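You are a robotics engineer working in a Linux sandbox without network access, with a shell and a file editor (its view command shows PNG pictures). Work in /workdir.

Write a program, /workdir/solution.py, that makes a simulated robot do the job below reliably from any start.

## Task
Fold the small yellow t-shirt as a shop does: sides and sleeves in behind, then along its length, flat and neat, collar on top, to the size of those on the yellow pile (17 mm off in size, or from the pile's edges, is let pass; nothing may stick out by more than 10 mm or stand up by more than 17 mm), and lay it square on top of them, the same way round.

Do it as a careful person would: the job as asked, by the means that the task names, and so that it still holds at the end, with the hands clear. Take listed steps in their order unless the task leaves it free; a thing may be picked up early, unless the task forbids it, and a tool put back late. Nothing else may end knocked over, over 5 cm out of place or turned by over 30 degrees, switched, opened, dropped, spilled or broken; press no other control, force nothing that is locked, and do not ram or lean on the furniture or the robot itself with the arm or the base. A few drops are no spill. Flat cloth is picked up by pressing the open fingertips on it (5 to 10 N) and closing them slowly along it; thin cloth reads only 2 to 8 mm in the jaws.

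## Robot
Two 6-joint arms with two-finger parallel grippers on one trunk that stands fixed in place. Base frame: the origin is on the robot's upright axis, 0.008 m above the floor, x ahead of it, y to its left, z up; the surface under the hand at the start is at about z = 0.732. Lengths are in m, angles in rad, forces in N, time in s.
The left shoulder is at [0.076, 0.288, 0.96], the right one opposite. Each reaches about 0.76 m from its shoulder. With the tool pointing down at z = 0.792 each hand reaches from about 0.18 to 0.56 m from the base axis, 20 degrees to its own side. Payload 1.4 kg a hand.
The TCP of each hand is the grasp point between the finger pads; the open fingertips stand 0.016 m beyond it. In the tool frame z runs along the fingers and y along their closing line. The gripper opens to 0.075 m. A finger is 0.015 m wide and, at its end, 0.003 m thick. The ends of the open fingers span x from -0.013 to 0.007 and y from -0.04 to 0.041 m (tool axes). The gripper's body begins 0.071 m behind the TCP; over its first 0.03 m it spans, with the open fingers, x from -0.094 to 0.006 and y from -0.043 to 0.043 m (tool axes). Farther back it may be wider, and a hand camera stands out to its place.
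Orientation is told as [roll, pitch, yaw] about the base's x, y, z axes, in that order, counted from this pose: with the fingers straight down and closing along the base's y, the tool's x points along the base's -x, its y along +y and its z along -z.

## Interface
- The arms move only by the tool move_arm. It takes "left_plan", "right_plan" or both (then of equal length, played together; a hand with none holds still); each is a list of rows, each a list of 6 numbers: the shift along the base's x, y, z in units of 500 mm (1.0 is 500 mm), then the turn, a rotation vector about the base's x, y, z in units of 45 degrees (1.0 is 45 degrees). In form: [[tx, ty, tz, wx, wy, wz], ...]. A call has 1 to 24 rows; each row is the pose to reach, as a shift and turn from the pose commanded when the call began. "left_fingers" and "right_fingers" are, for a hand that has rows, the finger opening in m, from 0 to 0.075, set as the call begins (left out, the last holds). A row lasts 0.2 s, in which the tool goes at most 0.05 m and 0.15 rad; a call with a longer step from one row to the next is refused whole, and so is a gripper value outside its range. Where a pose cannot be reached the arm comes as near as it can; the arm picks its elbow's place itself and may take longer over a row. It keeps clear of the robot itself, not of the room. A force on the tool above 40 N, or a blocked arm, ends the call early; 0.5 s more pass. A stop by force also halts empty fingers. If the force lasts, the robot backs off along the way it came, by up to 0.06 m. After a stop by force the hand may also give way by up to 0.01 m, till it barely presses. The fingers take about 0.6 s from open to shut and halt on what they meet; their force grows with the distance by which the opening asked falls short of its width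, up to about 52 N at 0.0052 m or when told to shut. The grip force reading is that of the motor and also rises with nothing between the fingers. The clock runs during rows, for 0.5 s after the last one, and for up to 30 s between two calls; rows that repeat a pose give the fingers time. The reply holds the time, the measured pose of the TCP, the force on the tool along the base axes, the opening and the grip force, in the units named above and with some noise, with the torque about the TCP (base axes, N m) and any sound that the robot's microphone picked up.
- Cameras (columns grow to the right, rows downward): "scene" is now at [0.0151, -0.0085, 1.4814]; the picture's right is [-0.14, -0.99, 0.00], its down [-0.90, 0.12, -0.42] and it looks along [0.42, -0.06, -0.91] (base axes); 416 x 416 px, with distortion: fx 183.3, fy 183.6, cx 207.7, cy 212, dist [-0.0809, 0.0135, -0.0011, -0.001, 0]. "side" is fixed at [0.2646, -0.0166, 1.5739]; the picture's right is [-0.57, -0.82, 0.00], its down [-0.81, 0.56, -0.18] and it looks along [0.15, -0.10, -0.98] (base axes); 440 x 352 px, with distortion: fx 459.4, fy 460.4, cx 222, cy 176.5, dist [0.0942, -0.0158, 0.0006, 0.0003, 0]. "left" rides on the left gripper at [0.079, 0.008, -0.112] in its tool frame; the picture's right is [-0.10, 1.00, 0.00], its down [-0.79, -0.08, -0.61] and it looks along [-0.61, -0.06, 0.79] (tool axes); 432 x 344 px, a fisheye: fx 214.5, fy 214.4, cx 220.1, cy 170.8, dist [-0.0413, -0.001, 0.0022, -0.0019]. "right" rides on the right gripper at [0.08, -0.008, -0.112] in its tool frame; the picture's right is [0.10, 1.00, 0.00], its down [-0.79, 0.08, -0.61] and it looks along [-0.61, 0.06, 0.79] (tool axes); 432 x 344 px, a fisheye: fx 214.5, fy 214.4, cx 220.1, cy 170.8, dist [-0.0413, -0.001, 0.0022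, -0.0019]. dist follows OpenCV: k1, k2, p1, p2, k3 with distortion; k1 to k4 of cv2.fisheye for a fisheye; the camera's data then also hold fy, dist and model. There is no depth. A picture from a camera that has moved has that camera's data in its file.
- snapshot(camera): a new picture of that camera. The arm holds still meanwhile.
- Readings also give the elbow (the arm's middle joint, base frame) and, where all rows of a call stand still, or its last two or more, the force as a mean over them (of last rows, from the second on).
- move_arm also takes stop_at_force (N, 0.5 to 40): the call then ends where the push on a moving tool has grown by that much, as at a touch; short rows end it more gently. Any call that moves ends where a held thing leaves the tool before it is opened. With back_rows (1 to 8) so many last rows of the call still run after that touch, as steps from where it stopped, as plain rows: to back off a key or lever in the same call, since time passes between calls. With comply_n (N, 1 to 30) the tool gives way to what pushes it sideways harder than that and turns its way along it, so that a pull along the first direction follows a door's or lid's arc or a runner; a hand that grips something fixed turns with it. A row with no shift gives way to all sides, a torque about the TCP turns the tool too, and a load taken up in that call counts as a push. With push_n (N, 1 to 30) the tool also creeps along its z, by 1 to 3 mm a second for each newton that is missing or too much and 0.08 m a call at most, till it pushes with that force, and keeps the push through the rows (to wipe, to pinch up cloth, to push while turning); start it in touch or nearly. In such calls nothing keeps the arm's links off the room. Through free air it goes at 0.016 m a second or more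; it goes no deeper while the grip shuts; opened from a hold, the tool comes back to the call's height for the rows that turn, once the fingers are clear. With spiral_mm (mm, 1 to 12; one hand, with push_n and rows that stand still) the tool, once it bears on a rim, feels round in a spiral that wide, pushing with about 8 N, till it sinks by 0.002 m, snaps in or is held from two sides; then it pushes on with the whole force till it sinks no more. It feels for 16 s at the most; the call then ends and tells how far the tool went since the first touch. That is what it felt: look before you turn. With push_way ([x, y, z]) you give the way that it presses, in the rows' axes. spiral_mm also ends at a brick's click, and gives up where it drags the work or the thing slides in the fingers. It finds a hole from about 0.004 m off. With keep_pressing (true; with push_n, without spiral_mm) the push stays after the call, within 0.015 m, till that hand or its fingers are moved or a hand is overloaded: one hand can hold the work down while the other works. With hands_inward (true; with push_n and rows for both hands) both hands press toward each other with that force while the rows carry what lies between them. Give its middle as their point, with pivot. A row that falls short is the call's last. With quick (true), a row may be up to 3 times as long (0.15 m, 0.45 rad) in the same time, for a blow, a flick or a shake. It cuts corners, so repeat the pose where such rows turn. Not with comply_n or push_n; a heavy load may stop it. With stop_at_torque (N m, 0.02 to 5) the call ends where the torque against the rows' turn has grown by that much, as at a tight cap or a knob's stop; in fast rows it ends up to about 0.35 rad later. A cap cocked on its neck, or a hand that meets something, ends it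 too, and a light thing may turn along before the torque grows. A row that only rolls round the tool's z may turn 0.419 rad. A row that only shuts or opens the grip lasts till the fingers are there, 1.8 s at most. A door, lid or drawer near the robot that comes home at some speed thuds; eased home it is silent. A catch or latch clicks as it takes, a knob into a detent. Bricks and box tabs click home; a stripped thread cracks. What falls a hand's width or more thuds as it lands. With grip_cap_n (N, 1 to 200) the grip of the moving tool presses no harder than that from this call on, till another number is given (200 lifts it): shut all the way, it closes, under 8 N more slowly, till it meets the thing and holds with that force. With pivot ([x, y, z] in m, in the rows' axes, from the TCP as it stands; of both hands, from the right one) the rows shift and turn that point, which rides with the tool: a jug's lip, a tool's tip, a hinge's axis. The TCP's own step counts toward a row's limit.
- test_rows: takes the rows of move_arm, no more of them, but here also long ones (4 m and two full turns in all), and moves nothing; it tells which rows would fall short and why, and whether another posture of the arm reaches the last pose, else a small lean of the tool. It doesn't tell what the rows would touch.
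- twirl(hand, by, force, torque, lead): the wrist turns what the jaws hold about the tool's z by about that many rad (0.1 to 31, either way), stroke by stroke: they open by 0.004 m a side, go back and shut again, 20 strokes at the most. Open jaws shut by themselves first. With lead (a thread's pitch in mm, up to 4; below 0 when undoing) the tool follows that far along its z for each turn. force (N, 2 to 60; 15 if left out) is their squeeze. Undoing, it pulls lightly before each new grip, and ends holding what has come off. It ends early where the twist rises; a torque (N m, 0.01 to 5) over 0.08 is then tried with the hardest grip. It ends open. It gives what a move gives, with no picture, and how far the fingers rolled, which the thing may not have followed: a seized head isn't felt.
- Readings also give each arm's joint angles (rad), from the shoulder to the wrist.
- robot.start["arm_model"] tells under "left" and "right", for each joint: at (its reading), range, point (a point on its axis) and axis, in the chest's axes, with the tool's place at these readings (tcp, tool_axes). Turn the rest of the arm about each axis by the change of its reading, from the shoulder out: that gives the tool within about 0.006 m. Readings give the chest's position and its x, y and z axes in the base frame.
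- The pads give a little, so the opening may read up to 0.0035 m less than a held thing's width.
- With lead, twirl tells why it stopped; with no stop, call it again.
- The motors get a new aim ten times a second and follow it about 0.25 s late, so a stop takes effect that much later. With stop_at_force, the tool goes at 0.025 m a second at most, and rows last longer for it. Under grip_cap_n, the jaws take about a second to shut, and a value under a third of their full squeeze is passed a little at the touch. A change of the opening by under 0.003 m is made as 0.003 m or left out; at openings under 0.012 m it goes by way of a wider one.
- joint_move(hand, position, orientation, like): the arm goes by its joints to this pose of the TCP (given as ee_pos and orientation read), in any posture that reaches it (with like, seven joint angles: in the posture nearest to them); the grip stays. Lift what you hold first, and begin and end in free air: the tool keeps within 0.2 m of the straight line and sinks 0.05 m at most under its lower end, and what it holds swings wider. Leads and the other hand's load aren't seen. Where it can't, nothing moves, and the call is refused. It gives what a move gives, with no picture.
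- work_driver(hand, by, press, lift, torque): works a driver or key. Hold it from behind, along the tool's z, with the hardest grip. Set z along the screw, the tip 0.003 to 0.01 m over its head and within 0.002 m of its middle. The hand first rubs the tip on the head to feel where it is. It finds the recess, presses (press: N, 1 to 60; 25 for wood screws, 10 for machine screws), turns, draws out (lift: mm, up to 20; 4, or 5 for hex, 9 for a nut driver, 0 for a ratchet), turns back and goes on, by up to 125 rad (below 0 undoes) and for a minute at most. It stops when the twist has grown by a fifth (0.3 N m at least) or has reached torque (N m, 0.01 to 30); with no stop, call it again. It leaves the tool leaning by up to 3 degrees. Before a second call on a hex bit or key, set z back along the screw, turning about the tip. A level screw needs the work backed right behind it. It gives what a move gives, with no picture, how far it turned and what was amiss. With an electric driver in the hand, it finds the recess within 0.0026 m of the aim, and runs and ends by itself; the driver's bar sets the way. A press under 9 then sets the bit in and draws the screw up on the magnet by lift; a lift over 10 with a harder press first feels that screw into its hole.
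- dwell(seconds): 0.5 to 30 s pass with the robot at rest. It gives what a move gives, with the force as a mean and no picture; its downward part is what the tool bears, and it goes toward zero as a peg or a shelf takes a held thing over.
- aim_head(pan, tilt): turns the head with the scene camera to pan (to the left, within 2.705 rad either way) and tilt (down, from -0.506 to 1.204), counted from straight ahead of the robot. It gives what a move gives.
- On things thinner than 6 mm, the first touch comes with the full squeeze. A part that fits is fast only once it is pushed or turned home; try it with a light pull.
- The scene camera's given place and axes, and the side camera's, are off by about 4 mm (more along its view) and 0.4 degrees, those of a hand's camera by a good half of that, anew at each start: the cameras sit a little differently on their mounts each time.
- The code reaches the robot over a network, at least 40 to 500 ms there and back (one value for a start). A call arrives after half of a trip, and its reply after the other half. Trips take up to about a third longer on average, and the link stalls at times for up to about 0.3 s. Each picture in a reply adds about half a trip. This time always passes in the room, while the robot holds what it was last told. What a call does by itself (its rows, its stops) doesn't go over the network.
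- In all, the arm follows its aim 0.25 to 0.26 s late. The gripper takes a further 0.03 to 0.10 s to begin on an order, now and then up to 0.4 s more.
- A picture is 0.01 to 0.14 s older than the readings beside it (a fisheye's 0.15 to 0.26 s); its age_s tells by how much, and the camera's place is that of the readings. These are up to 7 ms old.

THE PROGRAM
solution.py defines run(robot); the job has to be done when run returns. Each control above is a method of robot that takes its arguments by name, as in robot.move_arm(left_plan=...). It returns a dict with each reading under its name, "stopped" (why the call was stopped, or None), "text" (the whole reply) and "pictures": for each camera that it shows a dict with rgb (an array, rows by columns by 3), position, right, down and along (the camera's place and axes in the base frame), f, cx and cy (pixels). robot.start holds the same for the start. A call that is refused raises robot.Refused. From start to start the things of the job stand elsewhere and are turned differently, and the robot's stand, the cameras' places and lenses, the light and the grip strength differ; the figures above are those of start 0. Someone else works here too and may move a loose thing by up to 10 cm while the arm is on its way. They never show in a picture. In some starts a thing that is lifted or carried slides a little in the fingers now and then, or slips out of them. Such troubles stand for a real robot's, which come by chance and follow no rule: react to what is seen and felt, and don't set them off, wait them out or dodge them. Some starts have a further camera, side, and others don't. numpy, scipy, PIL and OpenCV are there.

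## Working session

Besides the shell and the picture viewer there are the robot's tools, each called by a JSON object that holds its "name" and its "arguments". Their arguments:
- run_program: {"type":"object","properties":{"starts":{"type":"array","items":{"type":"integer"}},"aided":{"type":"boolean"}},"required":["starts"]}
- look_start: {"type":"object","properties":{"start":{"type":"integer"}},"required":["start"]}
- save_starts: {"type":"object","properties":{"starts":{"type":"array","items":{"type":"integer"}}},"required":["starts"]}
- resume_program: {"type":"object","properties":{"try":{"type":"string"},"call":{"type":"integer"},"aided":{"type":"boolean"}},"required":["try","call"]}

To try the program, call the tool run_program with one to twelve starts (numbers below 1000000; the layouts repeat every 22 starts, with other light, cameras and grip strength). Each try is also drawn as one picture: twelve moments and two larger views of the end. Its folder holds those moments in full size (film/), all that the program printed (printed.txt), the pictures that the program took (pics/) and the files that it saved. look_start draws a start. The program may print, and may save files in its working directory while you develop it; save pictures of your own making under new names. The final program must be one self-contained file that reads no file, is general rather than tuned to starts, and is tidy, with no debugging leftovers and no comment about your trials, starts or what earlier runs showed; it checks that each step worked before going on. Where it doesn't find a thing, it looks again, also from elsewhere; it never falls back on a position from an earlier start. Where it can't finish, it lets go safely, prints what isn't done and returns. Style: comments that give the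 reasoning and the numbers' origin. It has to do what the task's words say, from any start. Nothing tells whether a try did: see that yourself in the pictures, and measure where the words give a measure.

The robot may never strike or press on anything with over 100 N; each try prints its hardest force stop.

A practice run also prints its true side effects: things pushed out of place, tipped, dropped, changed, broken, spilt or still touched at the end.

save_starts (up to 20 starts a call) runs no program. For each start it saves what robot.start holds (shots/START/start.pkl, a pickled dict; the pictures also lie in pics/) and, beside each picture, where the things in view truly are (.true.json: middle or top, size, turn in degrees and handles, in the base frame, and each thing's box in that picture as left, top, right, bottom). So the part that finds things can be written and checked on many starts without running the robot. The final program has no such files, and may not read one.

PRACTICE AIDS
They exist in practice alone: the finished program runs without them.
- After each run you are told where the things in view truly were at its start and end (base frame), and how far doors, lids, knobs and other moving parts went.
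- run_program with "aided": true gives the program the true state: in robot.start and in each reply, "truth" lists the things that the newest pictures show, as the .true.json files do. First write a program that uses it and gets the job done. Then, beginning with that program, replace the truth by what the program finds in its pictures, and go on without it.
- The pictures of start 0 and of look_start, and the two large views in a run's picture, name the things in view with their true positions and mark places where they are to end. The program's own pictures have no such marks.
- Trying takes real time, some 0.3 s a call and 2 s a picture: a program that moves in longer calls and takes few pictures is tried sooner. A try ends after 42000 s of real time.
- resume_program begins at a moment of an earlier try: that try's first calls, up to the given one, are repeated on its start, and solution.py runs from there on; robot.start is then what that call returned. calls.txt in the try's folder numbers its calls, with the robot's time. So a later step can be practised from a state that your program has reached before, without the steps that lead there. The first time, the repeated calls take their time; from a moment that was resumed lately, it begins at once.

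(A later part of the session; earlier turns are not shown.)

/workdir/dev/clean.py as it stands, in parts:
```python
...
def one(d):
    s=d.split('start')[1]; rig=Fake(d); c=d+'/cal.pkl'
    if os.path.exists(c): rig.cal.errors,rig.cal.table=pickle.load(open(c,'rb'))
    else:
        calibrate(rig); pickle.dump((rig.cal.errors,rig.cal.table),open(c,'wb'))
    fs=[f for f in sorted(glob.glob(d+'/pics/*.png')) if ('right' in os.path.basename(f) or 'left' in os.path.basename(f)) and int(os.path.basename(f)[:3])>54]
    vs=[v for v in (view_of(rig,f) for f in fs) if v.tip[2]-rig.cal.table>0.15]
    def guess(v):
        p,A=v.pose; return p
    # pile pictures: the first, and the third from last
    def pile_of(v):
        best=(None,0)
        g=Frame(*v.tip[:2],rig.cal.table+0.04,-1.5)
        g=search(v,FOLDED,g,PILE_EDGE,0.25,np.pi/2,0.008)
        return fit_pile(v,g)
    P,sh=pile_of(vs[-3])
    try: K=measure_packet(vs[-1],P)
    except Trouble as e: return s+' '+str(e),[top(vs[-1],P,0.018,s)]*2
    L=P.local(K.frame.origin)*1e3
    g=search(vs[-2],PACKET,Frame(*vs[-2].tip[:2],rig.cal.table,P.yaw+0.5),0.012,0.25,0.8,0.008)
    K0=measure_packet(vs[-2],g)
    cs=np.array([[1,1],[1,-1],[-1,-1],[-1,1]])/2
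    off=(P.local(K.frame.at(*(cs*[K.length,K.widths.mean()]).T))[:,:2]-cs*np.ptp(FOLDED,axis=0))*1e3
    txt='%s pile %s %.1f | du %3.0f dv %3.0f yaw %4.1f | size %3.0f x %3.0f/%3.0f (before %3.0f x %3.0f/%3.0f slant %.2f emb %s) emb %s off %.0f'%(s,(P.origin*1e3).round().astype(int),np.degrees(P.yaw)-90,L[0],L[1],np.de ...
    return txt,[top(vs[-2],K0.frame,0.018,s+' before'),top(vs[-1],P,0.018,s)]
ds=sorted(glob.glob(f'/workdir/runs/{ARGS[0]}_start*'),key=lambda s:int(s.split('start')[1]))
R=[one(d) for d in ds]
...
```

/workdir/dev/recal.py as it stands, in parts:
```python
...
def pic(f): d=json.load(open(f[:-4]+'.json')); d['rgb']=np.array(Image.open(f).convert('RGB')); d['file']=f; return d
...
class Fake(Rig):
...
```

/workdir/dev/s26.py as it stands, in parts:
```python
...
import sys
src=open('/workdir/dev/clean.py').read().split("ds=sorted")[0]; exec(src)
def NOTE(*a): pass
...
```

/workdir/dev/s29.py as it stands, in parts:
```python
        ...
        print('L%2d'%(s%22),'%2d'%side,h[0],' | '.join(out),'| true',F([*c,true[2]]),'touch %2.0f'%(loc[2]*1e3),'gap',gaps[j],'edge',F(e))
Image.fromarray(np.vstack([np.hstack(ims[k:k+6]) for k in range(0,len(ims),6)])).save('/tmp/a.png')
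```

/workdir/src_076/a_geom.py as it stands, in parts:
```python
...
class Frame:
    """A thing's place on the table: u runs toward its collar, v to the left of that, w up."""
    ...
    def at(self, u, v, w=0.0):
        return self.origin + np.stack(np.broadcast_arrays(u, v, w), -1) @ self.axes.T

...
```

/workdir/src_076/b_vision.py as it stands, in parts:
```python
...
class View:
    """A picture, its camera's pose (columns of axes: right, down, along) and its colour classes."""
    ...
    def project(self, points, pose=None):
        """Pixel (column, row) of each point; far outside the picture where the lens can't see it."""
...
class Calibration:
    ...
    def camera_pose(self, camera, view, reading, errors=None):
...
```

View /workdir/runs/076_start488780/film.png

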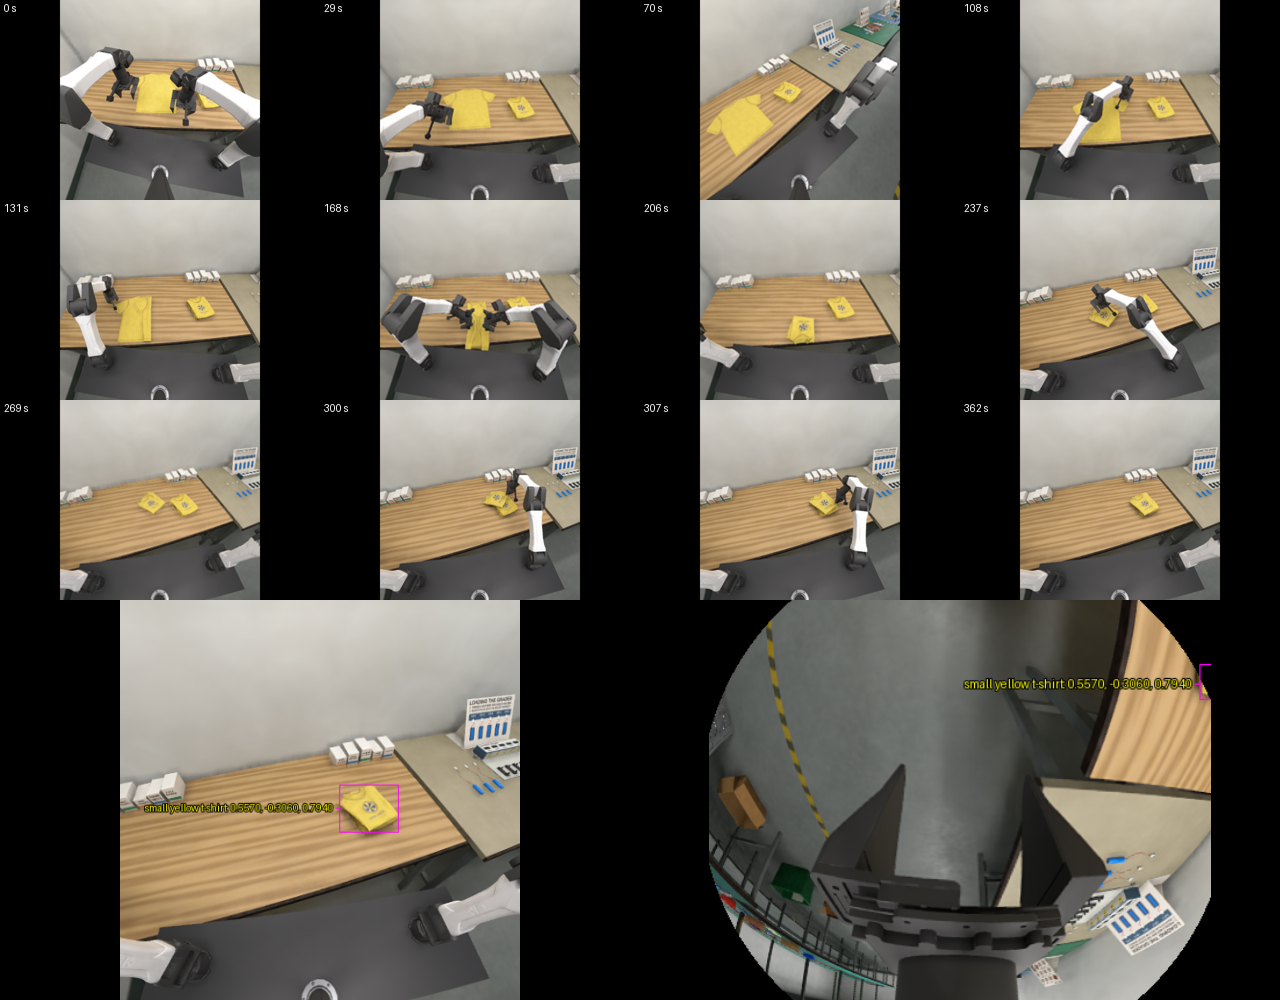

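```bash
cd /workdir; cat > /tmp/m.py <<'E'
import sys
sys.argv=['x']
src=open('/workdir/dev/clean.py').read().split("ds=sorted")[0]; exec(src)
d='/workdir/runs/076_start488780'
rig=Fake(d); rig.cal.errors,rig.cal.table=pickle.load(open(d+'/cal.pkl','rb'))
ims=[]
for n in (116,122,129,132,139,141,149,152,160,172):
    w=View(pic(f'{d}/pics/{n}_scene.png')); w.pose=rig.cal.camera_pose('scene',w,None)
    q=0.0014; g=0.78-np.arange(430)*q; hh=0.33-np.arange(360)*q
    F=Frame(0,0,rig.cal.table,0)
    uv=w.project(F.at(g[:,None],hh,0.012)).astype(np.float32); a=cv2.remap(w.lens['rgb'],uv[...,0],uv[...,1],2).astype(np.float32)
    y=a.mean(2); a=(a+2*(cv2.GaussianBlur(y,(0,0),1)-cv2.GaussianBlur(y,(0,0),6))[...,None]).clip(0,255).astype(np.uint8)
    cv2.putText(a,str(n),(3,12),0,0.5,(255,0,255)); ims.append(a)
Image.fromarray(np.vstack([np.hstack(ims[:5]),np.hstack(ims[5:])])).save('/tmp/a.png')
E
python3 /tmp/m.py; sed -n 128,175p runs/076_start488780/calls.txt | cut -c1-150
```

```text
128 208.5 s test_rows
129 212.8 s move_arm
130 212.8 s snapshot
131 214.3 s move_arm
132 216.4 s move_arm
133 221.8 s move_arm
134 222.6 s move_arm
135 224.4 s move_arm
136 229.5 s move_arm
137 229.6 s snapshot
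138 229.9 s test_rows
139 235.3 s move_arm
140 237.0 s move_arm
141 237.2 s snapshot
142 238.8 s move_arm
143 240.9 s move_arm
144 244.1 s move_arm
145 245.9 s move_arm
146 251.3 s move_arm
147 252.9 s move_arm
148 253.0 s snapshot
149 254.5 s aim_head
150 254.6 s snapshot
151 260.1 s move_arm
152 260.9 s move_arm
153 261.0 s snapshot
154 266.5 s move_arm
155 267.3 s move_arm
156 268.8 s aim_head
157 274.5 s move_arm
158 275.6 s move_arm
159 275.7 s snapshot
160 281.1 s move_arm
161 282.2 s move_arm
162 282.4 s snapshot
163 287.8 s move_arm
164 287.9 s snapshot
165 289.5 s move_arm
166 291.1 s move_arm
167 293.1 s move_arm
168 294.3 s move_arm
169 298.0 s move_arm
170 298.1 s snapshot
171 298.3 s snapshot
172 300.0 s move_arm
173 300.1 s snapshot
174 300.2 s snapshot
175 302.0 s move_arm
```

View /tmp/a.png

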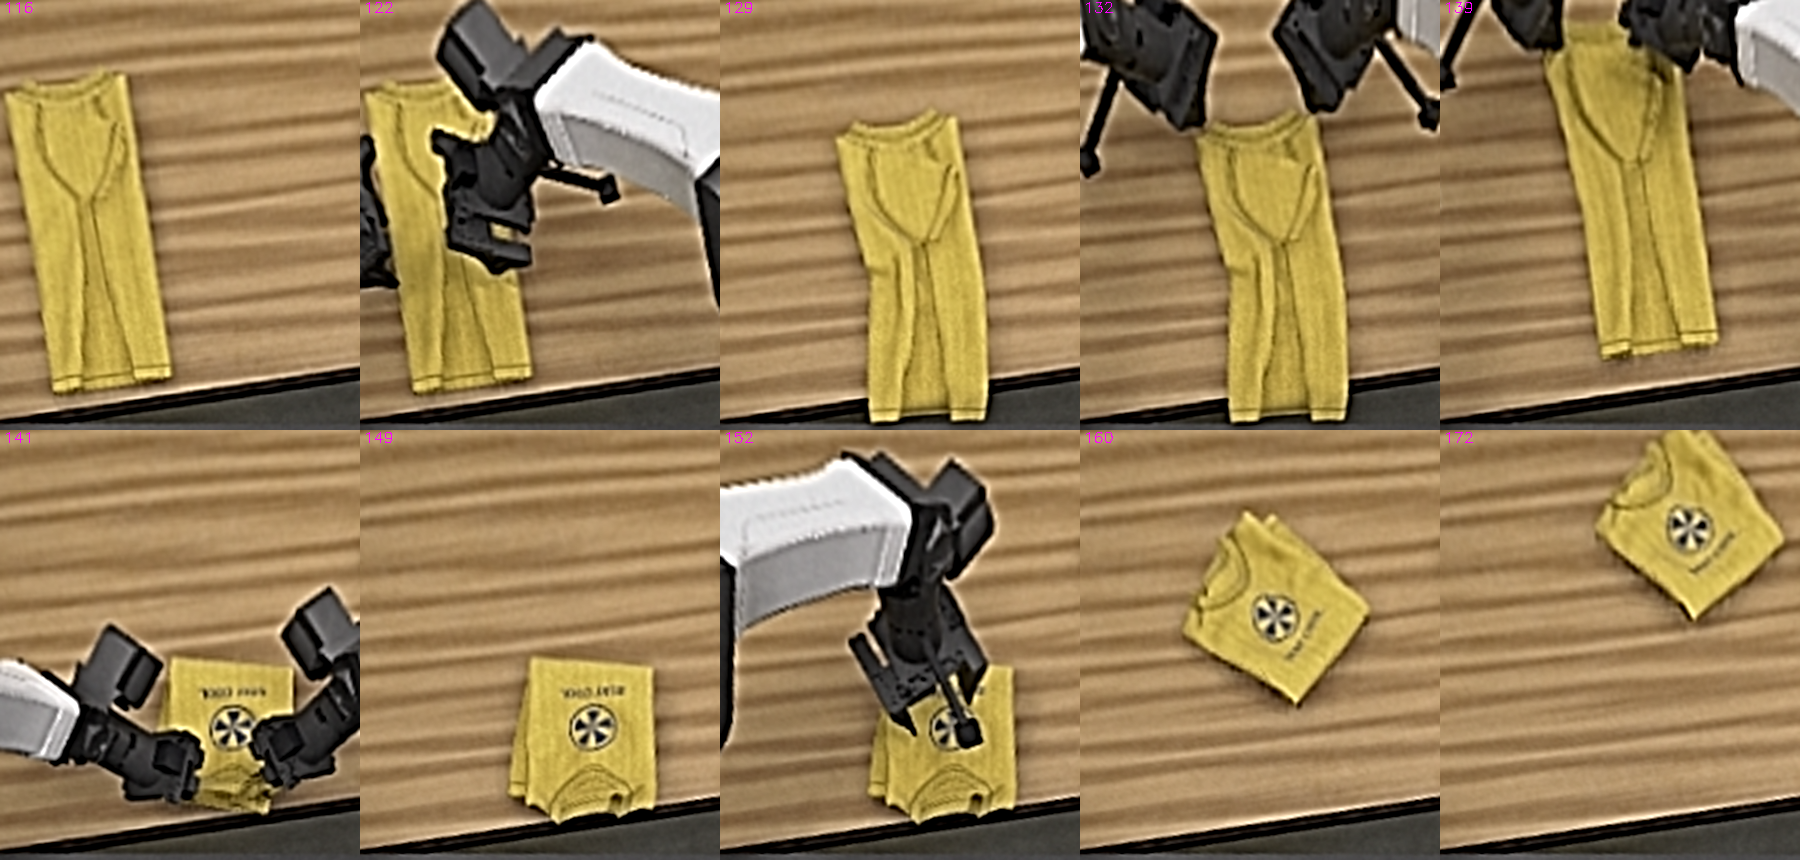

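```bash
cd /workdir; for r in 064 065 066 067 068 069 070 071 076; do echo -n "$r: "; cat runs/${r}_start*/printed.txt 2>/dev/null | grep -o "measures [0-9]* x [0-9]*" | awk '{s+=$2; q+=$2*$2; l+=$4; n++; printf "%s ",$2} END{if(n)printf "| mean %.1f sd %.1f len %.1f",s/n,sqrt(q/n-s*s/n/n),l/n; print ""}'; done; grep -n "^CREASE\|^LOWER_EDGE\|^CUFF =" solution_0*.py | tail -30; python3 dev/s21.py 076 | grep -v '^packet\|^strip'
```

```text
064: 186 182 190 189 184 186 184 185 183 185 183 177 | mean 184.5 sd 3.2 len 219.1
065: 181 183 187 178 181 180 179 180 184 180 189 184 | mean 182.2 sd 3.2 len 220.5
066: 190 187 186 181 187 185 181 183 181 182 181 183 | mean 183.9 sd 2.9 len 217.0
067: 188 185 184 176 186 184 183 183 184 180 183 183 | mean 183.2 sd 2.9 len 220.1
068: 
069: 188 184 185 185 190 184 184 185 186 188 197 193 | mean 187.4 sd 3.9 len 216.8
070: 184 195 195 191 190 201 187 178 184 186 178 | mean 188.1 sd 6.9 len 219.9
071: 192 191 187 181 189 184 189 193 194 205 190 195 | mean 190.8 sd 5.8 len 219.9
076: 185 196 187 197 195 184 180 185 194 189 191 189 | mean 189.3 sd 5.2 len 217.5
solution_058.py:981:CUFF = np.array([0.311, 0.245])     # held at this point of the cuff, shoulder and side are drawn equally taut
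solution_058.py:986:CREASE = 0.0955
solution_058.py:988:LOWER_EDGE = 0.084
solution_060.py:981:CUFF = np.array([0.311, 0.245])     # held at this point of the cuff, shoulder and side are drawn equally taut
solution_060.py:986:CREASE = 0.0955
solution_060.py:988:LOWER_EDGE = 0.084
solution_061.py:981:CUFF = np.array([0.311, 0.245])     # held at this point of the cuff, shoulder and side are drawn equally taut
solution_061.py:986:CREASE = 0.0955
solution_061.py:988:LOWER_EDGE = 0.084
solution_062.py:981:CUFF = np.array([0.311, 0.245])     # held at this point of the cuff, shoulder and side are drawn equally taut
solution_062.py:986:CREASE = 0.0955
solution_062.py:988:LOWER_EDGE = 0.084
solution_063.py:981:CUFF = np.array([0.311, 0.245])     # held at this point of the cuff, shoulder and side are drawn equally taut
solution_063.py:986:CREASE = 0.0955
solution_063.py:988:LOWER_EDGE = 0.084
solution_065.py:981:CUFF = np.array([0.311, 0.245])     # held at this point of the cuff, shoulder and side are drawn equally taut
solution_065.py:986:CREASE = 0.0955
solution_065.py:988:LOWER_EDGE = 0.084
solution_069.py:981:CUFF = np.array([0.311, 0.245])     # held at this point of the cuff, shoulder and side are drawn equally taut
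solution_069.py:986:CREASE = 0.0933
solution_069.py:988:LOWER_EDGE = 0.084
solution_070.py:981:CUFF = np.array([0.311, 0.245])     # held at this point of the cuff, shoulder and side are drawn equally taut
solution_070.py:986:CREASE = 0.0933
solution_070.py:988:LOWER_EDGE = 0.084
solution_071.py:984:CUFF = np.array([0.311, 0.245])     # held at this point of the cuff, shoulder and side are drawn equally taut
solution_071.py:989:CREASE = 0.0933
solution_071.py:991:LOWER_EDGE = 0.084
solution_076.py:982:CUFF = np.array([0.309, 0.244])     # held at this point of the cuff, shoulder and side are drawn equally taut
solution_076.py:987:CREASE = 0.0933
solution_076.py:989:LOWER_EDGE = 0.084
076_start579812  L 2 strip [169. 167. 168. 169. 170.] [169. 168. 168. 178. 184.] [168. 170.] packet [171. 177.] end [174. 180.] 112
076_start503942  L10 strip [162. 163. 164. 176. 178.] [162. 163. 164. 176. 178.] [158. 177.] packet [165. 180.] end [168. 184.] 147
076_start669280  L18 strip [162. 164. 165. 168. 173.] [164. 163. 165. 171. 173.] [162. 171.] packet [170. 180.] end [166. 185.] 113
076_start157102  L 0 strip [173. 170. 166. 169. 170.] [170. 168. 169. 178. 184.] [169. 167.] packet [169. 183.] end [171. 185.] 118
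076_start269608  L20 strip [169. 167. 168. 169. 171.] [165. 165. 168. 177. 183.] [168. 168.] packet [170. 187.] end [167. 187.] 099
076_start961876  L14 strip [170. 167. 165. 168. 172.] [170. 167. 167. 169. 171.] [167. 168.] packet [173. 186.] end [165. 189.] 116
076_start772235  L13 strip [165. 167. 167. 171. 178.] [165. 166. 167. 170. 176.] [164. 174.] packet [171. 188.] end [165. 189.] 112
076_start957144  L12 strip [169. 169. 168. 170. 171.] [169. 167. 167. 172. 174.] [168. 171.] packet [170. 189.] end [167. 191.] 112
076_start68358   L 4 strip [171. 169. 167. 169. 173.] [171. 169. 171. 174. 176.] [169. 170.] packet [172. 191.] end [171. 194.] 102
076_start488780  L 6 strip [169. 168. 166. 169. 170.] [171. 169. 157. 166. 172.] [167. 169.] packet [169. 207.] end [172. 195.] 116
076_start256682  L 8 strip [170. 168. 167. 171. 171.] [172. 170. 169. 180. 190.] [168. 170.] packet [172. 190.] end [170. 196.] 098
076_start437882  L16 strip [161. 168. 166. 170. 172.] [161. 168. 167. 169. 174.] [164. 171.] packet [172. 188.] end [168. 197.] 102
```

{"name": "run_program", "arguments": {"starts": [889439,331279,182605,917825,812843,774521,92591,115451,335871,167661,440006,660013]}}

```text
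start 889439: the program ran to its end; ended at 418 s after 224 calls; force stops 0; side effects: none; picture: runs/077_start889439/film.png
truly, at the start (base frame, m): small yellow t-shirt middle [0.501, 0.154, 0.745], its own corners (two of the hem, then the upper outer ends) [[0.296, -0.044, 0.744], [0.248, 0.285, 0.745], [0.578, 0.42, 0.745], [0.651, -0.079, 0.745]], the middle of its top edge [0.702, 0.183, 0.744], 100% lying open; folded yellow t-shirt middle [0.5, -0.231, 0.774], turned -101.0 degrees; folded yellow t-shirt middle [0.508, -0.226, 0.753], turned -104.0 degrees
truly, at the end (base frame, m): small yellow t-shirt middle [0.495, -0.232, 0.797], its own corners (two of the hem, then the upper outer ends) [[0.579, -0.225, 0.79], [0.555, -0.29, 0.791], [0.513, -0.215, 0.789], [0.534, -0.285, 0.803]], the middle of its top edge [0.608, -0.258, 0.786], 28% lying open
The shirt measures 186 x 221 mm, those of the pile 181 x 218 mm; its edges are within 9 mm of theirs.
Done.

start 331279: the program ran to its end; ended at 307 s after 197 calls; force stops 0; side effects: none; picture: runs/077_start331279/film.png
truly, at the start (base frame, m): small yellow t-shirt middle [0.476, 0.031, 0.738], its own corners (two of the hem, then the upper outer ends) [[0.241, -0.131, 0.737], [0.247, 0.202, 0.738], [0.595, 0.281, 0.738], [0.586, -0.223, 0.738]], the middle of its top edge [0.678, 0.028, 0.737], 100% lying open; folded yellow t-shirt middle [0.375, -0.425, 0.767], turned -81.0 degrees; folded yellow t-shirt middle [0.386, -0.413, 0.745], turned -83.0 degrees
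truly, at the end (base frame, m): small yellow t-shirt middle [0.365, -0.426, 0.789], its own corners (two of the hem, then the upper outer ends) [[0.437, -0.383, 0.782], [0.441, -0.452, 0.782], [0.396, -0.371, 0.788], [0.418, -0.459, 0.791]], the middle of its top edge [0.483, -0.406, 0.779], 28% lying open; folded yellow t-shirt middle [0.375, -0.425, 0.767], turned -81.0 degrees; folded yellow t-shirt middle [0.386, -0.413, 0.745], turned -83.0 degrees
The shirt measures 190 x 224 mm, those of the pile 181 x 218 mm; its edges are within 7 mm of theirs.
Done.

start 182605: the program ran to its end; ended at 348 s after 183 calls; force stops 0; side effects: none; picture: runs/077_start182605/film.png
truly, at the start (base frame, m): small yellow t-shirt middle [0.449, -0.039, 0.745], its own corners (two of the hem, then the upper outer ends) [[0.208, -0.193, 0.745], [0.226, 0.139, 0.745], [0.576, 0.207, 0.746], [0.55, -0.297, 0.746]], the middle of its top edge [0.651, -0.05, 0.745], 100% lying open; folded yellow t-shirt middle [0.436, -0.504, 0.774], turned -74.0 degrees; folded yellow t-shirt middle [0.446, -0.493, 0.753], turned -77.0 degrees
truly, at the end (base frame, m): small yellow t-shirt middle [0.429, -0.506, 0.797], its own corners (two of the hem, then the upper outer ends) [[0.507, -0.46, 0.79], [0.521, -0.534, 0.789], [0.424, -0.503, 0.79], [0.48, -0.52, 0.803]], the middle of its top edge [0.532, -0.479, 0.787], 27% lying open; folded yellow t-shirt middle [0.436, -0.504, 0.774], turned -74.0 degrees; folded yellow t-shirt middle [0.446, -0.493, 0.753], turned -77.0 degrees
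The shirt measures 195 x 213 mm, those of the pile 181 x 218 mm; its edges are within 10 mm of theirs.
Done.

start 917825: the program ran to its end; ended at 348 s after 197 calls; force stops 0; side effects: none; picture: runs/077_start917825/film.png
truly, at the start (base frame, m): small yellow t-shirt middle [0.46, 0.137, 0.733], its own corners (two of the hem, then the upper outer ends) [[0.234, -0.038, 0.732], [0.221, 0.295, 0.733], [0.564, 0.394, 0.733], [0.584, -0.11, 0.733]], the middle of its top edge [0.662, 0.145, 0.732], 100% lying open; folded yellow t-shirt middle [0.431, -0.325, 0.762], turned -55.0 degrees; folded yellow t-shirt middle [0.437, -0.315, 0.741], turned -57.0 degrees
truly, at the end (base frame, m): small yellow t-shirt middle [0.423, -0.332, 0.785], its own corners (two of the hem, then the upper outer ends) [[0.45, -0.245, 0.777], [0.511, -0.351, 0.777], [0.42, -0.283, 0.781], [0.493, -0.34, 0.788]], the middle of its top edge [0.524, -0.264, 0.774], 28% lying open
The shirt measures 188 x 229 mm, those of the pile 181 x 218 mm; its edges are within 10 mm of theirs.
Done.

start 812843: the program ran to its end; ended at 258 s after 179 calls; force stops 0; side effects: none; picture: runs/077_start812843/film.png
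truly, at the start (base frame, m): small yellow t-shirt middle [0.408, 0.053, 0.745], its own corners (two of the hem, then the upper outer ends) [[0.171, -0.105, 0.744], [0.183, 0.227, 0.744], [0.532, 0.301, 0.745], [0.513, -0.204, 0.746]], the middle of its top edge [0.611, 0.045, 0.744], 100% lying open; folded yellow t-shirt middle [0.388, -0.402, 0.774], turned -98.0 degrees; folded yellow t-shirt middle [0.398, -0.404, 0.753], turned -101.0 degrees
truly, at the end (base frame, m): small yellow t-shirt middle [0.384, -0.402, 0.797], its own corners (two of the hem, then the upper outer ends) [[0.465, -0.373, 0.789], [0.44, -0.473, 0.789], [0.393, -0.4, 0.789], [0.425, -0.443, 0.798]], the middle of its top edge [0.497, -0.421, 0.785], 28% lying open; folded yellow t-shirt middle [0.388, -0.402, 0.774], turned -98.0 degrees; folded yellow t-shirt middle [0.398, -0.404, 0.753], turned -101.0 degrees
The shirt measures 194 x 219 mm, those of the pile 181 x 218 mm; its edges are within 12 mm of theirs.
Done.

start 774521: the program ran to its end; ended at 287 s after 175 calls; force stops 0; side effects: none; picture: runs/077_start774521/film.png
truly, at the start (base frame, m): small yellow t-shirt middle [0.441, -0.026, 0.739], its own corners (two of the hem, then the upper outer ends) [[0.208, -0.191, 0.738], [0.211, 0.142, 0.739], [0.558, 0.225, 0.739], [0.554, -0.279, 0.739]], the middle of its top edge [0.644, -0.028, 0.738], 100% lying open; folded yellow t-shirt middle [0.302, -0.443, 0.768], turned -85.0 degrees; folded yellow t-shirt middle [0.314, -0.433, 0.746], turned -88.0 degrees
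truly, at the end (base frame, m): small yellow t-shirt middle [0.297, -0.442, 0.79], its own corners (two of the hem, then the upper outer ends) [[0.37, -0.384, 0.783], [0.381, -0.46, 0.786], [0.299, -0.43, 0.783], [0.345, -0.479, 0.79]], the middle of its top edge [0.411, -0.437, 0.78], 27% lying open; folded yellow t-shirt middle [0.302, -0.443, 0.768], turned -85.0 degrees; folded yellow t-shirt middle [0.314, -0.433, 0.746], turned -88.0 degrees
The shirt measures 184 x 219 mm, those of the pile 181 x 218 mm; its edges are within 10 mm of theirs.
Done.

start 92591: the program ran to its end; ended at 373 s after 221 calls; force stops 0; side effects: none; picture: runs/077_start92591/film.png
truly, at the start (base frame, m): small yellow t-shirt middle [0.507, -0.111, 0.734], its own corners (two of the hem, then the upper outer ends) [[0.248, -0.232, 0.733], [0.31, 0.096, 0.734], [0.667, 0.115, 0.734], [0.572, -0.381, 0.735]], the middle of its top edge [0.706, -0.149, 0.733], 100% lying open; folded yellow t-shirt middle [0.356, -0.585, 0.763], turned -126.0 degrees; folded yellow t-shirt middle [0.365, -0.582, 0.742], turned -129.0 degrees
truly, at the end (base frame, m): small yellow t-shirt middle [0.35, -0.581, 0.785], its own corners (two of the hem, then the upper outer ends) [[0.439, -0.593, 0.78], [0.385, -0.668, 0.783], [0.354, -0.573, 0.778], [0.369, -0.63, 0.783]], the middle of its top edge [0.448, -0.639, 0.775], 30% lying open; folded yellow t-shirt middle [0.356, -0.585, 0.763], turned -126.0 degrees; folded yellow t-shirt middle [0.365, -0.582, 0.742], turned -129.0 degrees
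A pinch missed; looking again.
The shirt measures 200 x 222 mm, those of the pile 181 x 218 mm; its edges are within 15 mm of theirs.
Not done: laying the shirt square on the pile (its size or its place is farther off than is let pass).

start 115451: the program ran to its end; ended at 387 s after 212 calls; force stops 0; side effects: none; picture: runs/077_start115451/film.png
truly, at the start (base frame, m): small yellow t-shirt middle [0.464, 0.092, 0.751], its own corners (two of the hem, then the upper outer ends) [[0.219, -0.055, 0.751], [0.247, 0.277, 0.751], [0.6, 0.333, 0.752], [0.557, -0.17, 0.752]], the middle of its top edge [0.666, 0.074, 0.75], 100% lying open; folded yellow t-shirt middle [0.488, -0.368, 0.78], turned -89.0 degrees; folded yellow t-shirt middle [0.498, -0.367, 0.759], turned -91.0 degrees
truly, at the end (base frame, m): small yellow t-shirt middle [0.482, -0.369, 0.803], its own corners (two of the hem, then the upper outer ends) [[0.554, -0.312, 0.795], [0.553, -0.42, 0.795], [0.478, -0.353, 0.795], [0.537, -0.418, 0.81]], the middle of its top edge [0.599, -0.369, 0.792], 27% lying open
The shirt measures 185 x 221 mm, those of the pile 181 x 218 mm; its edges are within 8 mm of theirs.
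Done.

start 335871: the program ran to its end; ended at 349 s after 193 calls; force stops 0; side effects: none; picture: runs/077_start335871/film.png
truly, at the start (base frame, m): small yellow t-shirt middle [0.449, -0.004, 0.749], its own corners (two of the hem, then the upper outer ends) [[0.207, -0.155, 0.749], [0.229, 0.178, 0.749], [0.58, 0.24, 0.75], [0.546, -0.263, 0.75]], the middle of its top edge [0.651, -0.017, 0.749], 100% lying open; folded yellow t-shirt middle [0.341, -0.481, 0.778], turned -123.0 degrees; folded yellow t-shirt middle [0.351, -0.478, 0.757], turned -126.0 degrees
truly, at the end (base frame, m): small yellow t-shirt middle [0.337, -0.477, 0.802], its own corners (two of the hem, then the upper outer ends) [[0.428, -0.493, 0.794], [0.376, -0.562, 0.794], [0.34, -0.465, 0.795], [0.357, -0.523, 0.804]], the middle of its top edge [0.432, -0.534, 0.792], 27% lying open; folded yellow t-shirt middle [0.341, -0.482, 0.778], turned -123.0 degrees; folded yellow t-shirt middle [0.351, -0.478, 0.757], turned -126.0 degrees
The shirt measures 191 x 217 mm, those of the pile 181 x 218 mm; its edges are within 9 mm of theirs.
Done.

start 167661: the program ran to its end; ended at 302 s after 197 calls; force stops 0; side effects: none; picture: runs/077_start167661/film.png
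truly, at the start (base frame, m): small yellow t-shirt middle [0.482, 0.057, 0.733], its own corners (two of the hem, then the upper outer ends) [[0.211, -0.032, 0.732], [0.311, 0.286, 0.733], [0.667, 0.264, 0.733], [0.516, -0.218, 0.733]], the middle of its top edge [0.675, -0.004, 0.732], 100% lying open; folded yellow t-shirt middle [0.343, -0.442, 0.762], turned -98.0 degrees; folded yellow t-shirt middle [0.353, -0.441, 0.74], turned -101.0 degrees
truly, at the end (base frame, m): small yellow t-shirt middle [0.335, -0.438, 0.785], its own corners (two of the hem, then the upper outer ends) [[0.418, -0.429, 0.779], [0.397, -0.5, 0.777], [0.373, -0.389, 0.783], [0.376, -0.479, 0.785]], the middle of its top edge [0.45, -0.452, 0.774], 27% lying open; folded yellow t-shirt middle [0.343, -0.442, 0.762], turned -99.0 degrees; folded yellow t-shirt middle [0.353, -0.441, 0.74], turned -101.0 degrees
The shirt measures 187 x 220 mm, those of the pile 181 x 218 mm; its edges are within 9 mm of theirs.
Done.

start 440006: the program ran to its end; ended at 404 s after 232 calls; force stops 0; side effects: none; picture: runs/077_start440006/film.png
truly, at the start (base frame, m): small yellow t-shirt middle [0.569, 0.146, 0.732], its own corners (two of the hem, then the upper outer ends) [[0.367, -0.055, 0.732], [0.314, 0.274, 0.732], [0.643, 0.413, 0.733], [0.722, -0.085, 0.733]], the middle of its top edge [0.77, 0.178, 0.732], 100% lying open
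truly, at the end (base frame, m): small yellow t-shirt middle [0.562, -0.31, 0.784], its own corners (two of the hem, then the upper outer ends) [[0.643, -0.257, 0.779], [0.648, -0.338, 0.776], [0.561, -0.295, 0.777], [0.614, -0.327, 0.788]], the middle of its top edge [0.67, -0.276, 0.773], 27% lying open
The shirt measures 189 x 217 mm, those of the pile 181 x 218 mm; its edges are within 12 mm of theirs.
Done.

start 660013: the program ran to its end; ended at 311 s after 207 calls; force stops 0; side effects: none; picture: runs/077_start660013/film.png
truly, at the start (base frame, m): small yellow t-shirt middle [0.483, -0.062, 0.751], its own corners (two of the hem, then the upper outer ends) [[0.211, -0.15, 0.751], [0.313, 0.167, 0.751], [0.669, 0.144, 0.752], [0.515, -0.337, 0.752]], the middle of its top edge [0.676, -0.124, 0.75], 100% lying open; folded yellow t-shirt middle [0.396, -0.555, 0.78], turned -128.0 degrees; folded yellow t-shirt middle [0.405, -0.553, 0.759], turned -131.0 degrees
truly, at the end (base frame, m): small yellow t-shirt middle [0.396, -0.546, 0.802], its own corners (two of the hem, then the upper outer ends) [[0.484, -0.597, 0.797], [0.437, -0.629, 0.801], [0.459, -0.53, 0.8], [0.406, -0.61, 0.804]], the middle of its top edge [0.487, -0.603, 0.799], 27% lying open; folded yellow t-shirt middle [0.396, -0.555, 0.78], turned -128.0 degrees; folded yellow t-shirt middle [0.405, -0.553, 0.759], turned -131.0 degrees
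The shirt measures 190 x 218 mm, those of the pile 181 x 218 mm; its edges are within 21 mm of theirs.
Not done: laying the shirt square on the pile (its size or its place is farther off than is let pass).
```

```bash
cd /workdir; python3 dev/clean.py 077 | grep -v '^packet'; cp /tmp/a.png /tmp/a077.png; cp /tmp/b.png /tmp/b077.png; python3 dev/s16.py 077 | grep -v '^packet';  python3 dev/s21.py 077 | grep -v '^packet\|^strip'; diff solution_065.py solution_069.py
```

```text
92591 pile [ 358 -583  770] -126.2 | du   3 dv  -1 yaw  3.5 | size 222 x 172/199 (before 229 x 179/209 slant 0.34 emb [-6  8]) emb [-6  2] off 10
115451 pile [ 490 -369  788] -88.5 | du   5 dv  -4 yaw -0.8 | size 221 x 175/185 (before 223 x 171/181 slant 0.44 emb [-3 -1]) emb [-4 -4] off 8
167661 pile [ 344 -442  771] -98.1 | du   3 dv  -2 yaw  1.0 | size 220 x 169/187 (before 226 x 172/184 slant 0.44 emb [-4  0]) emb [-6 -2] off 5
182605 pile [ 435 -505  780] -74.0 | du  -1 dv  -2 yaw -0.9 | size 213 x 169/195 (before 218 x 172/186 slant 0.48 emb [-9  2]) emb [-11  -3] off 5
331279 pile [ 376 -424  774] -80.7 | du   2 dv  -2 yaw -0.1 | size 224 x 170/190 (before 225 x 172/186 slant 0.48 emb [-2 -1]) emb [-4 -3] off 5
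335871 pile [ 345 -478  787] -123.1 | du   2 dv  -1 yaw  1.0 | size 217 x 169/191 (before 220 x 170/190 slant 0.41 emb [-5  1]) emb [-8 -2] off 4
440006 pile [ 578 -309  770] -69.4 | du  -2 dv  -2 yaw -2.8 | size 217 x 167/189 (before 221 x 171/189 slant 0.46 emb [-3 -2]) emb [-8 -3] off 9
660013 pile [ 399 -553  790] -128.3 | du   3 dv   8 yaw  4.1 | size 218 x 166/190 (before 218 x 169/195 slant 0.41 emb [-12   6]) emb [-14   2] off 18
774521 pile [ 304 -444  777] -84.8 | du   3 dv  -1 yaw -2.2 | size 219 x 166/184 (before 226 x 166/185 slant 0.50 emb [-5  1]) emb [-6 -2] off 9
812843 pile [ 392 -401  782] -98.0 | du   3 dv  -2 yaw -1.4 | size 219 x 169/194 (before 223 x 171/186 slant 0.45 emb [-4  1]) emb [-3 -2] off 5
889439 pile [ 501 -230  783] -100.8 | du   3 dv  -3 yaw -1.7 | size 221 x 171/186 (before 225 x 167/184 slant 0.29 emb [0 0]) emb [-4 -6] off 7
917825 pile [ 429 -325  767] -54.6 | du   2 dv  -3 yaw -1.2 | size 229 x 171/188 (before 233 x 166/181 slant 0.53 emb [-2  0]) emb [-4 -3] off 10
/077_start115451 pile [217. 180.] over fold,right,collar,left [-1.  7.  9. -1.] max 9 size+ [6. 8.]
/077_start167661 pile [216. 180.] over fold,right,collar,left [3. 5. 8. 3.] max 8 size+ [ 8. 11.]
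/077_start182605 pile [215. 180.] over fold,right,collar,left [ 2. 11.  0.  4.] max 11 size+ [15.  0.]
/077_start331279 pile [217. 180.] over fold,right,collar,left [4. 6. 9. 4.] max 9 size+ [11. 10.]
/077_start335871 pile [216. 180.] over fold,right,collar,left [1. 6. 5. 6.] max 6 size+ [11.  6.]
/077_start440006 pile [218. 182.] over fold,right,collar,left [6. 9. 1. 0.] max 9 size+ [9. 3.]
/077_start660013 pile [217. 180.] over fold,right,collar,left [ 0. -6.  7. 17.] max 17 size+ [10.  5.]
/077_start774521 pile [216. 180.] over fold,right,collar,left [ 2.  7.  6. -2.] max 7 size+ [5. 8.]
/077_start812843 pile [216. 180.] over fold,right,collar,left [2. 9. 7. 4.] max 9 size+ [13.  9.]
/077_start889439 pile [217. 180.] over fold,right,collar,left [ 2.  7.  7. -1.] max 7 size+ [6. 9.]
/077_start917825 pile [217. 180.] over fold,right,collar,left [ 6.  7. 11.  0.] max 11 size+ [ 9. 15.]
s/077_start92591 pile [216. 180.] over fold,right,collar,left [ 1. 10. 12. 14.] max 14 size+ [24. 13.]
077_start774521  L11 strip [169. 168. 167. 171. 170.] [169. 169. 166. 169. 171.] [167. 170.] packet [166. 185.] end [166. 184.] 101
077_start115451  L17 strip [170. 169. 168. 170. 173.] [169. 167. 170. 184. 189.] [168. 171.] packet [171. 181.] end [175. 185.] 116
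077_start889439  L 1 strip [172. 167. 167. 168. 162.] [164. 164. 165. 179. 179.] [170. 165.] packet [167. 184.] end [171. 186.] 118
077_start167661  L21 strip [168. 168. 166. 168. 170.] [172. 166. 167. 169. 172.] [167. 169.] packet [172. 184.] end [169. 187.] 114
077_start917825  L 7 strip [170. 168. 167. 168. 165.] [153. 167. 167. 169. 167.] [168. 166.] packet [166. 181.] end [171. 188.] 117
077_start440006  L 6 strip [173. 168. 167. 171. 171.] [182. 173. 154. 170. 172.] [168. 170.] packet [171. 189.] end [167. 189.] 121
077_start331279  L 3 strip [171. 167. 167. 170. 170.] [169. 169. 167. 179. 183.] [168. 169.] packet [172. 186.] end [170. 190.] 114
077_start660013  L13 strip [168. 168. 167. 170. 175.] [174. 169. 170. 173. 176.] [165. 172.] packet [169. 195.] end [166. 190.] 111
077_start335871  L19 strip [170. 169. 168. 169. 171.] [171. 168. 167. 176. 181.] [169. 169.] packet [170. 190.] end [169. 191.] 100
077_start812843  L 9 strip [169. 169. 167. 170. 175.] [169. 169. 169. 182. 188.] [167. 172.] packet [171. 186.] end [169. 194.] 099
077_start182605  L 5 strip [170. 168. 167. 172. 173.] [170. 168. 170. 182. 186.] [168. 172.] packet [172. 186.] end [169. 195.] 101
077_start92591   L15 strip [180. 178. 169. 173. 176.] [177. 174. 173. 178. 179.] [179. 172.] packet [179. 209.] end [172. 199.] 115
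985,986c985,986
< # edge ends about 6 mm inside that line, at half the pile's width.
< CREASE = 0.0955
---
> # edge ends about 3 mm inside that line once it lies flat, at half the pile's width.
> CREASE = 0.0933
1053c1053
<         end = held + [np.interp(over, [0, 0.35, 0.65, 0.9], [0, -0.02, -0.01, 0.016]), 2 * (CREASE - held[1]) * over]
---
>         end = held + [np.interp(over, [0, 0.35, 0.65, 0.9], [0, -0.02, -0.01, 0.013]), 2 * (CREASE - held[1]) * over]
1302d1301
<     packet.size = np.array([packet.length, packet.widths.mean()])
1362c1361,1362
<             if abs(packet.size - np.ptp(PACKET, axis=0)).max() > TOLERANCE + 0.005:     # measured to about 5 mm
---
>             size = np.array([packet.length, packet.widths.mean()])
>             if abs(size - np.ptp(PACKET, axis=0)).max() > TOLERANCE + 0.005:    # measured to about 5 mm
1479,1481c1479,1482
<     size, wanted = packet.size, np.ptp(FOLDED, axis=0)
<     corners = np.array([[1, 1], [1, -1], [-1, -1], [-1, 1]]) / 2
<     off = abs(rig.pile.local(packet.frame.at(*(corners * size).T))[:, :2] - corners * wanted).max()
---
>     size, wanted = np.array([packet.length, packet.widths.max()]), np.ptp(FOLDED, axis=0)
>     halves = np.array([[-1, -1], [-1, 1], [1, -1], [1, 1]]) / 2
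>     corners = packet.frame.at(halves[:, 0] * packet.length, halves[:, 1] * packet.widths.repeat(2))
>     off = abs(rig.pile.local(corners)[:, :2] - halves * wanted).max()
```

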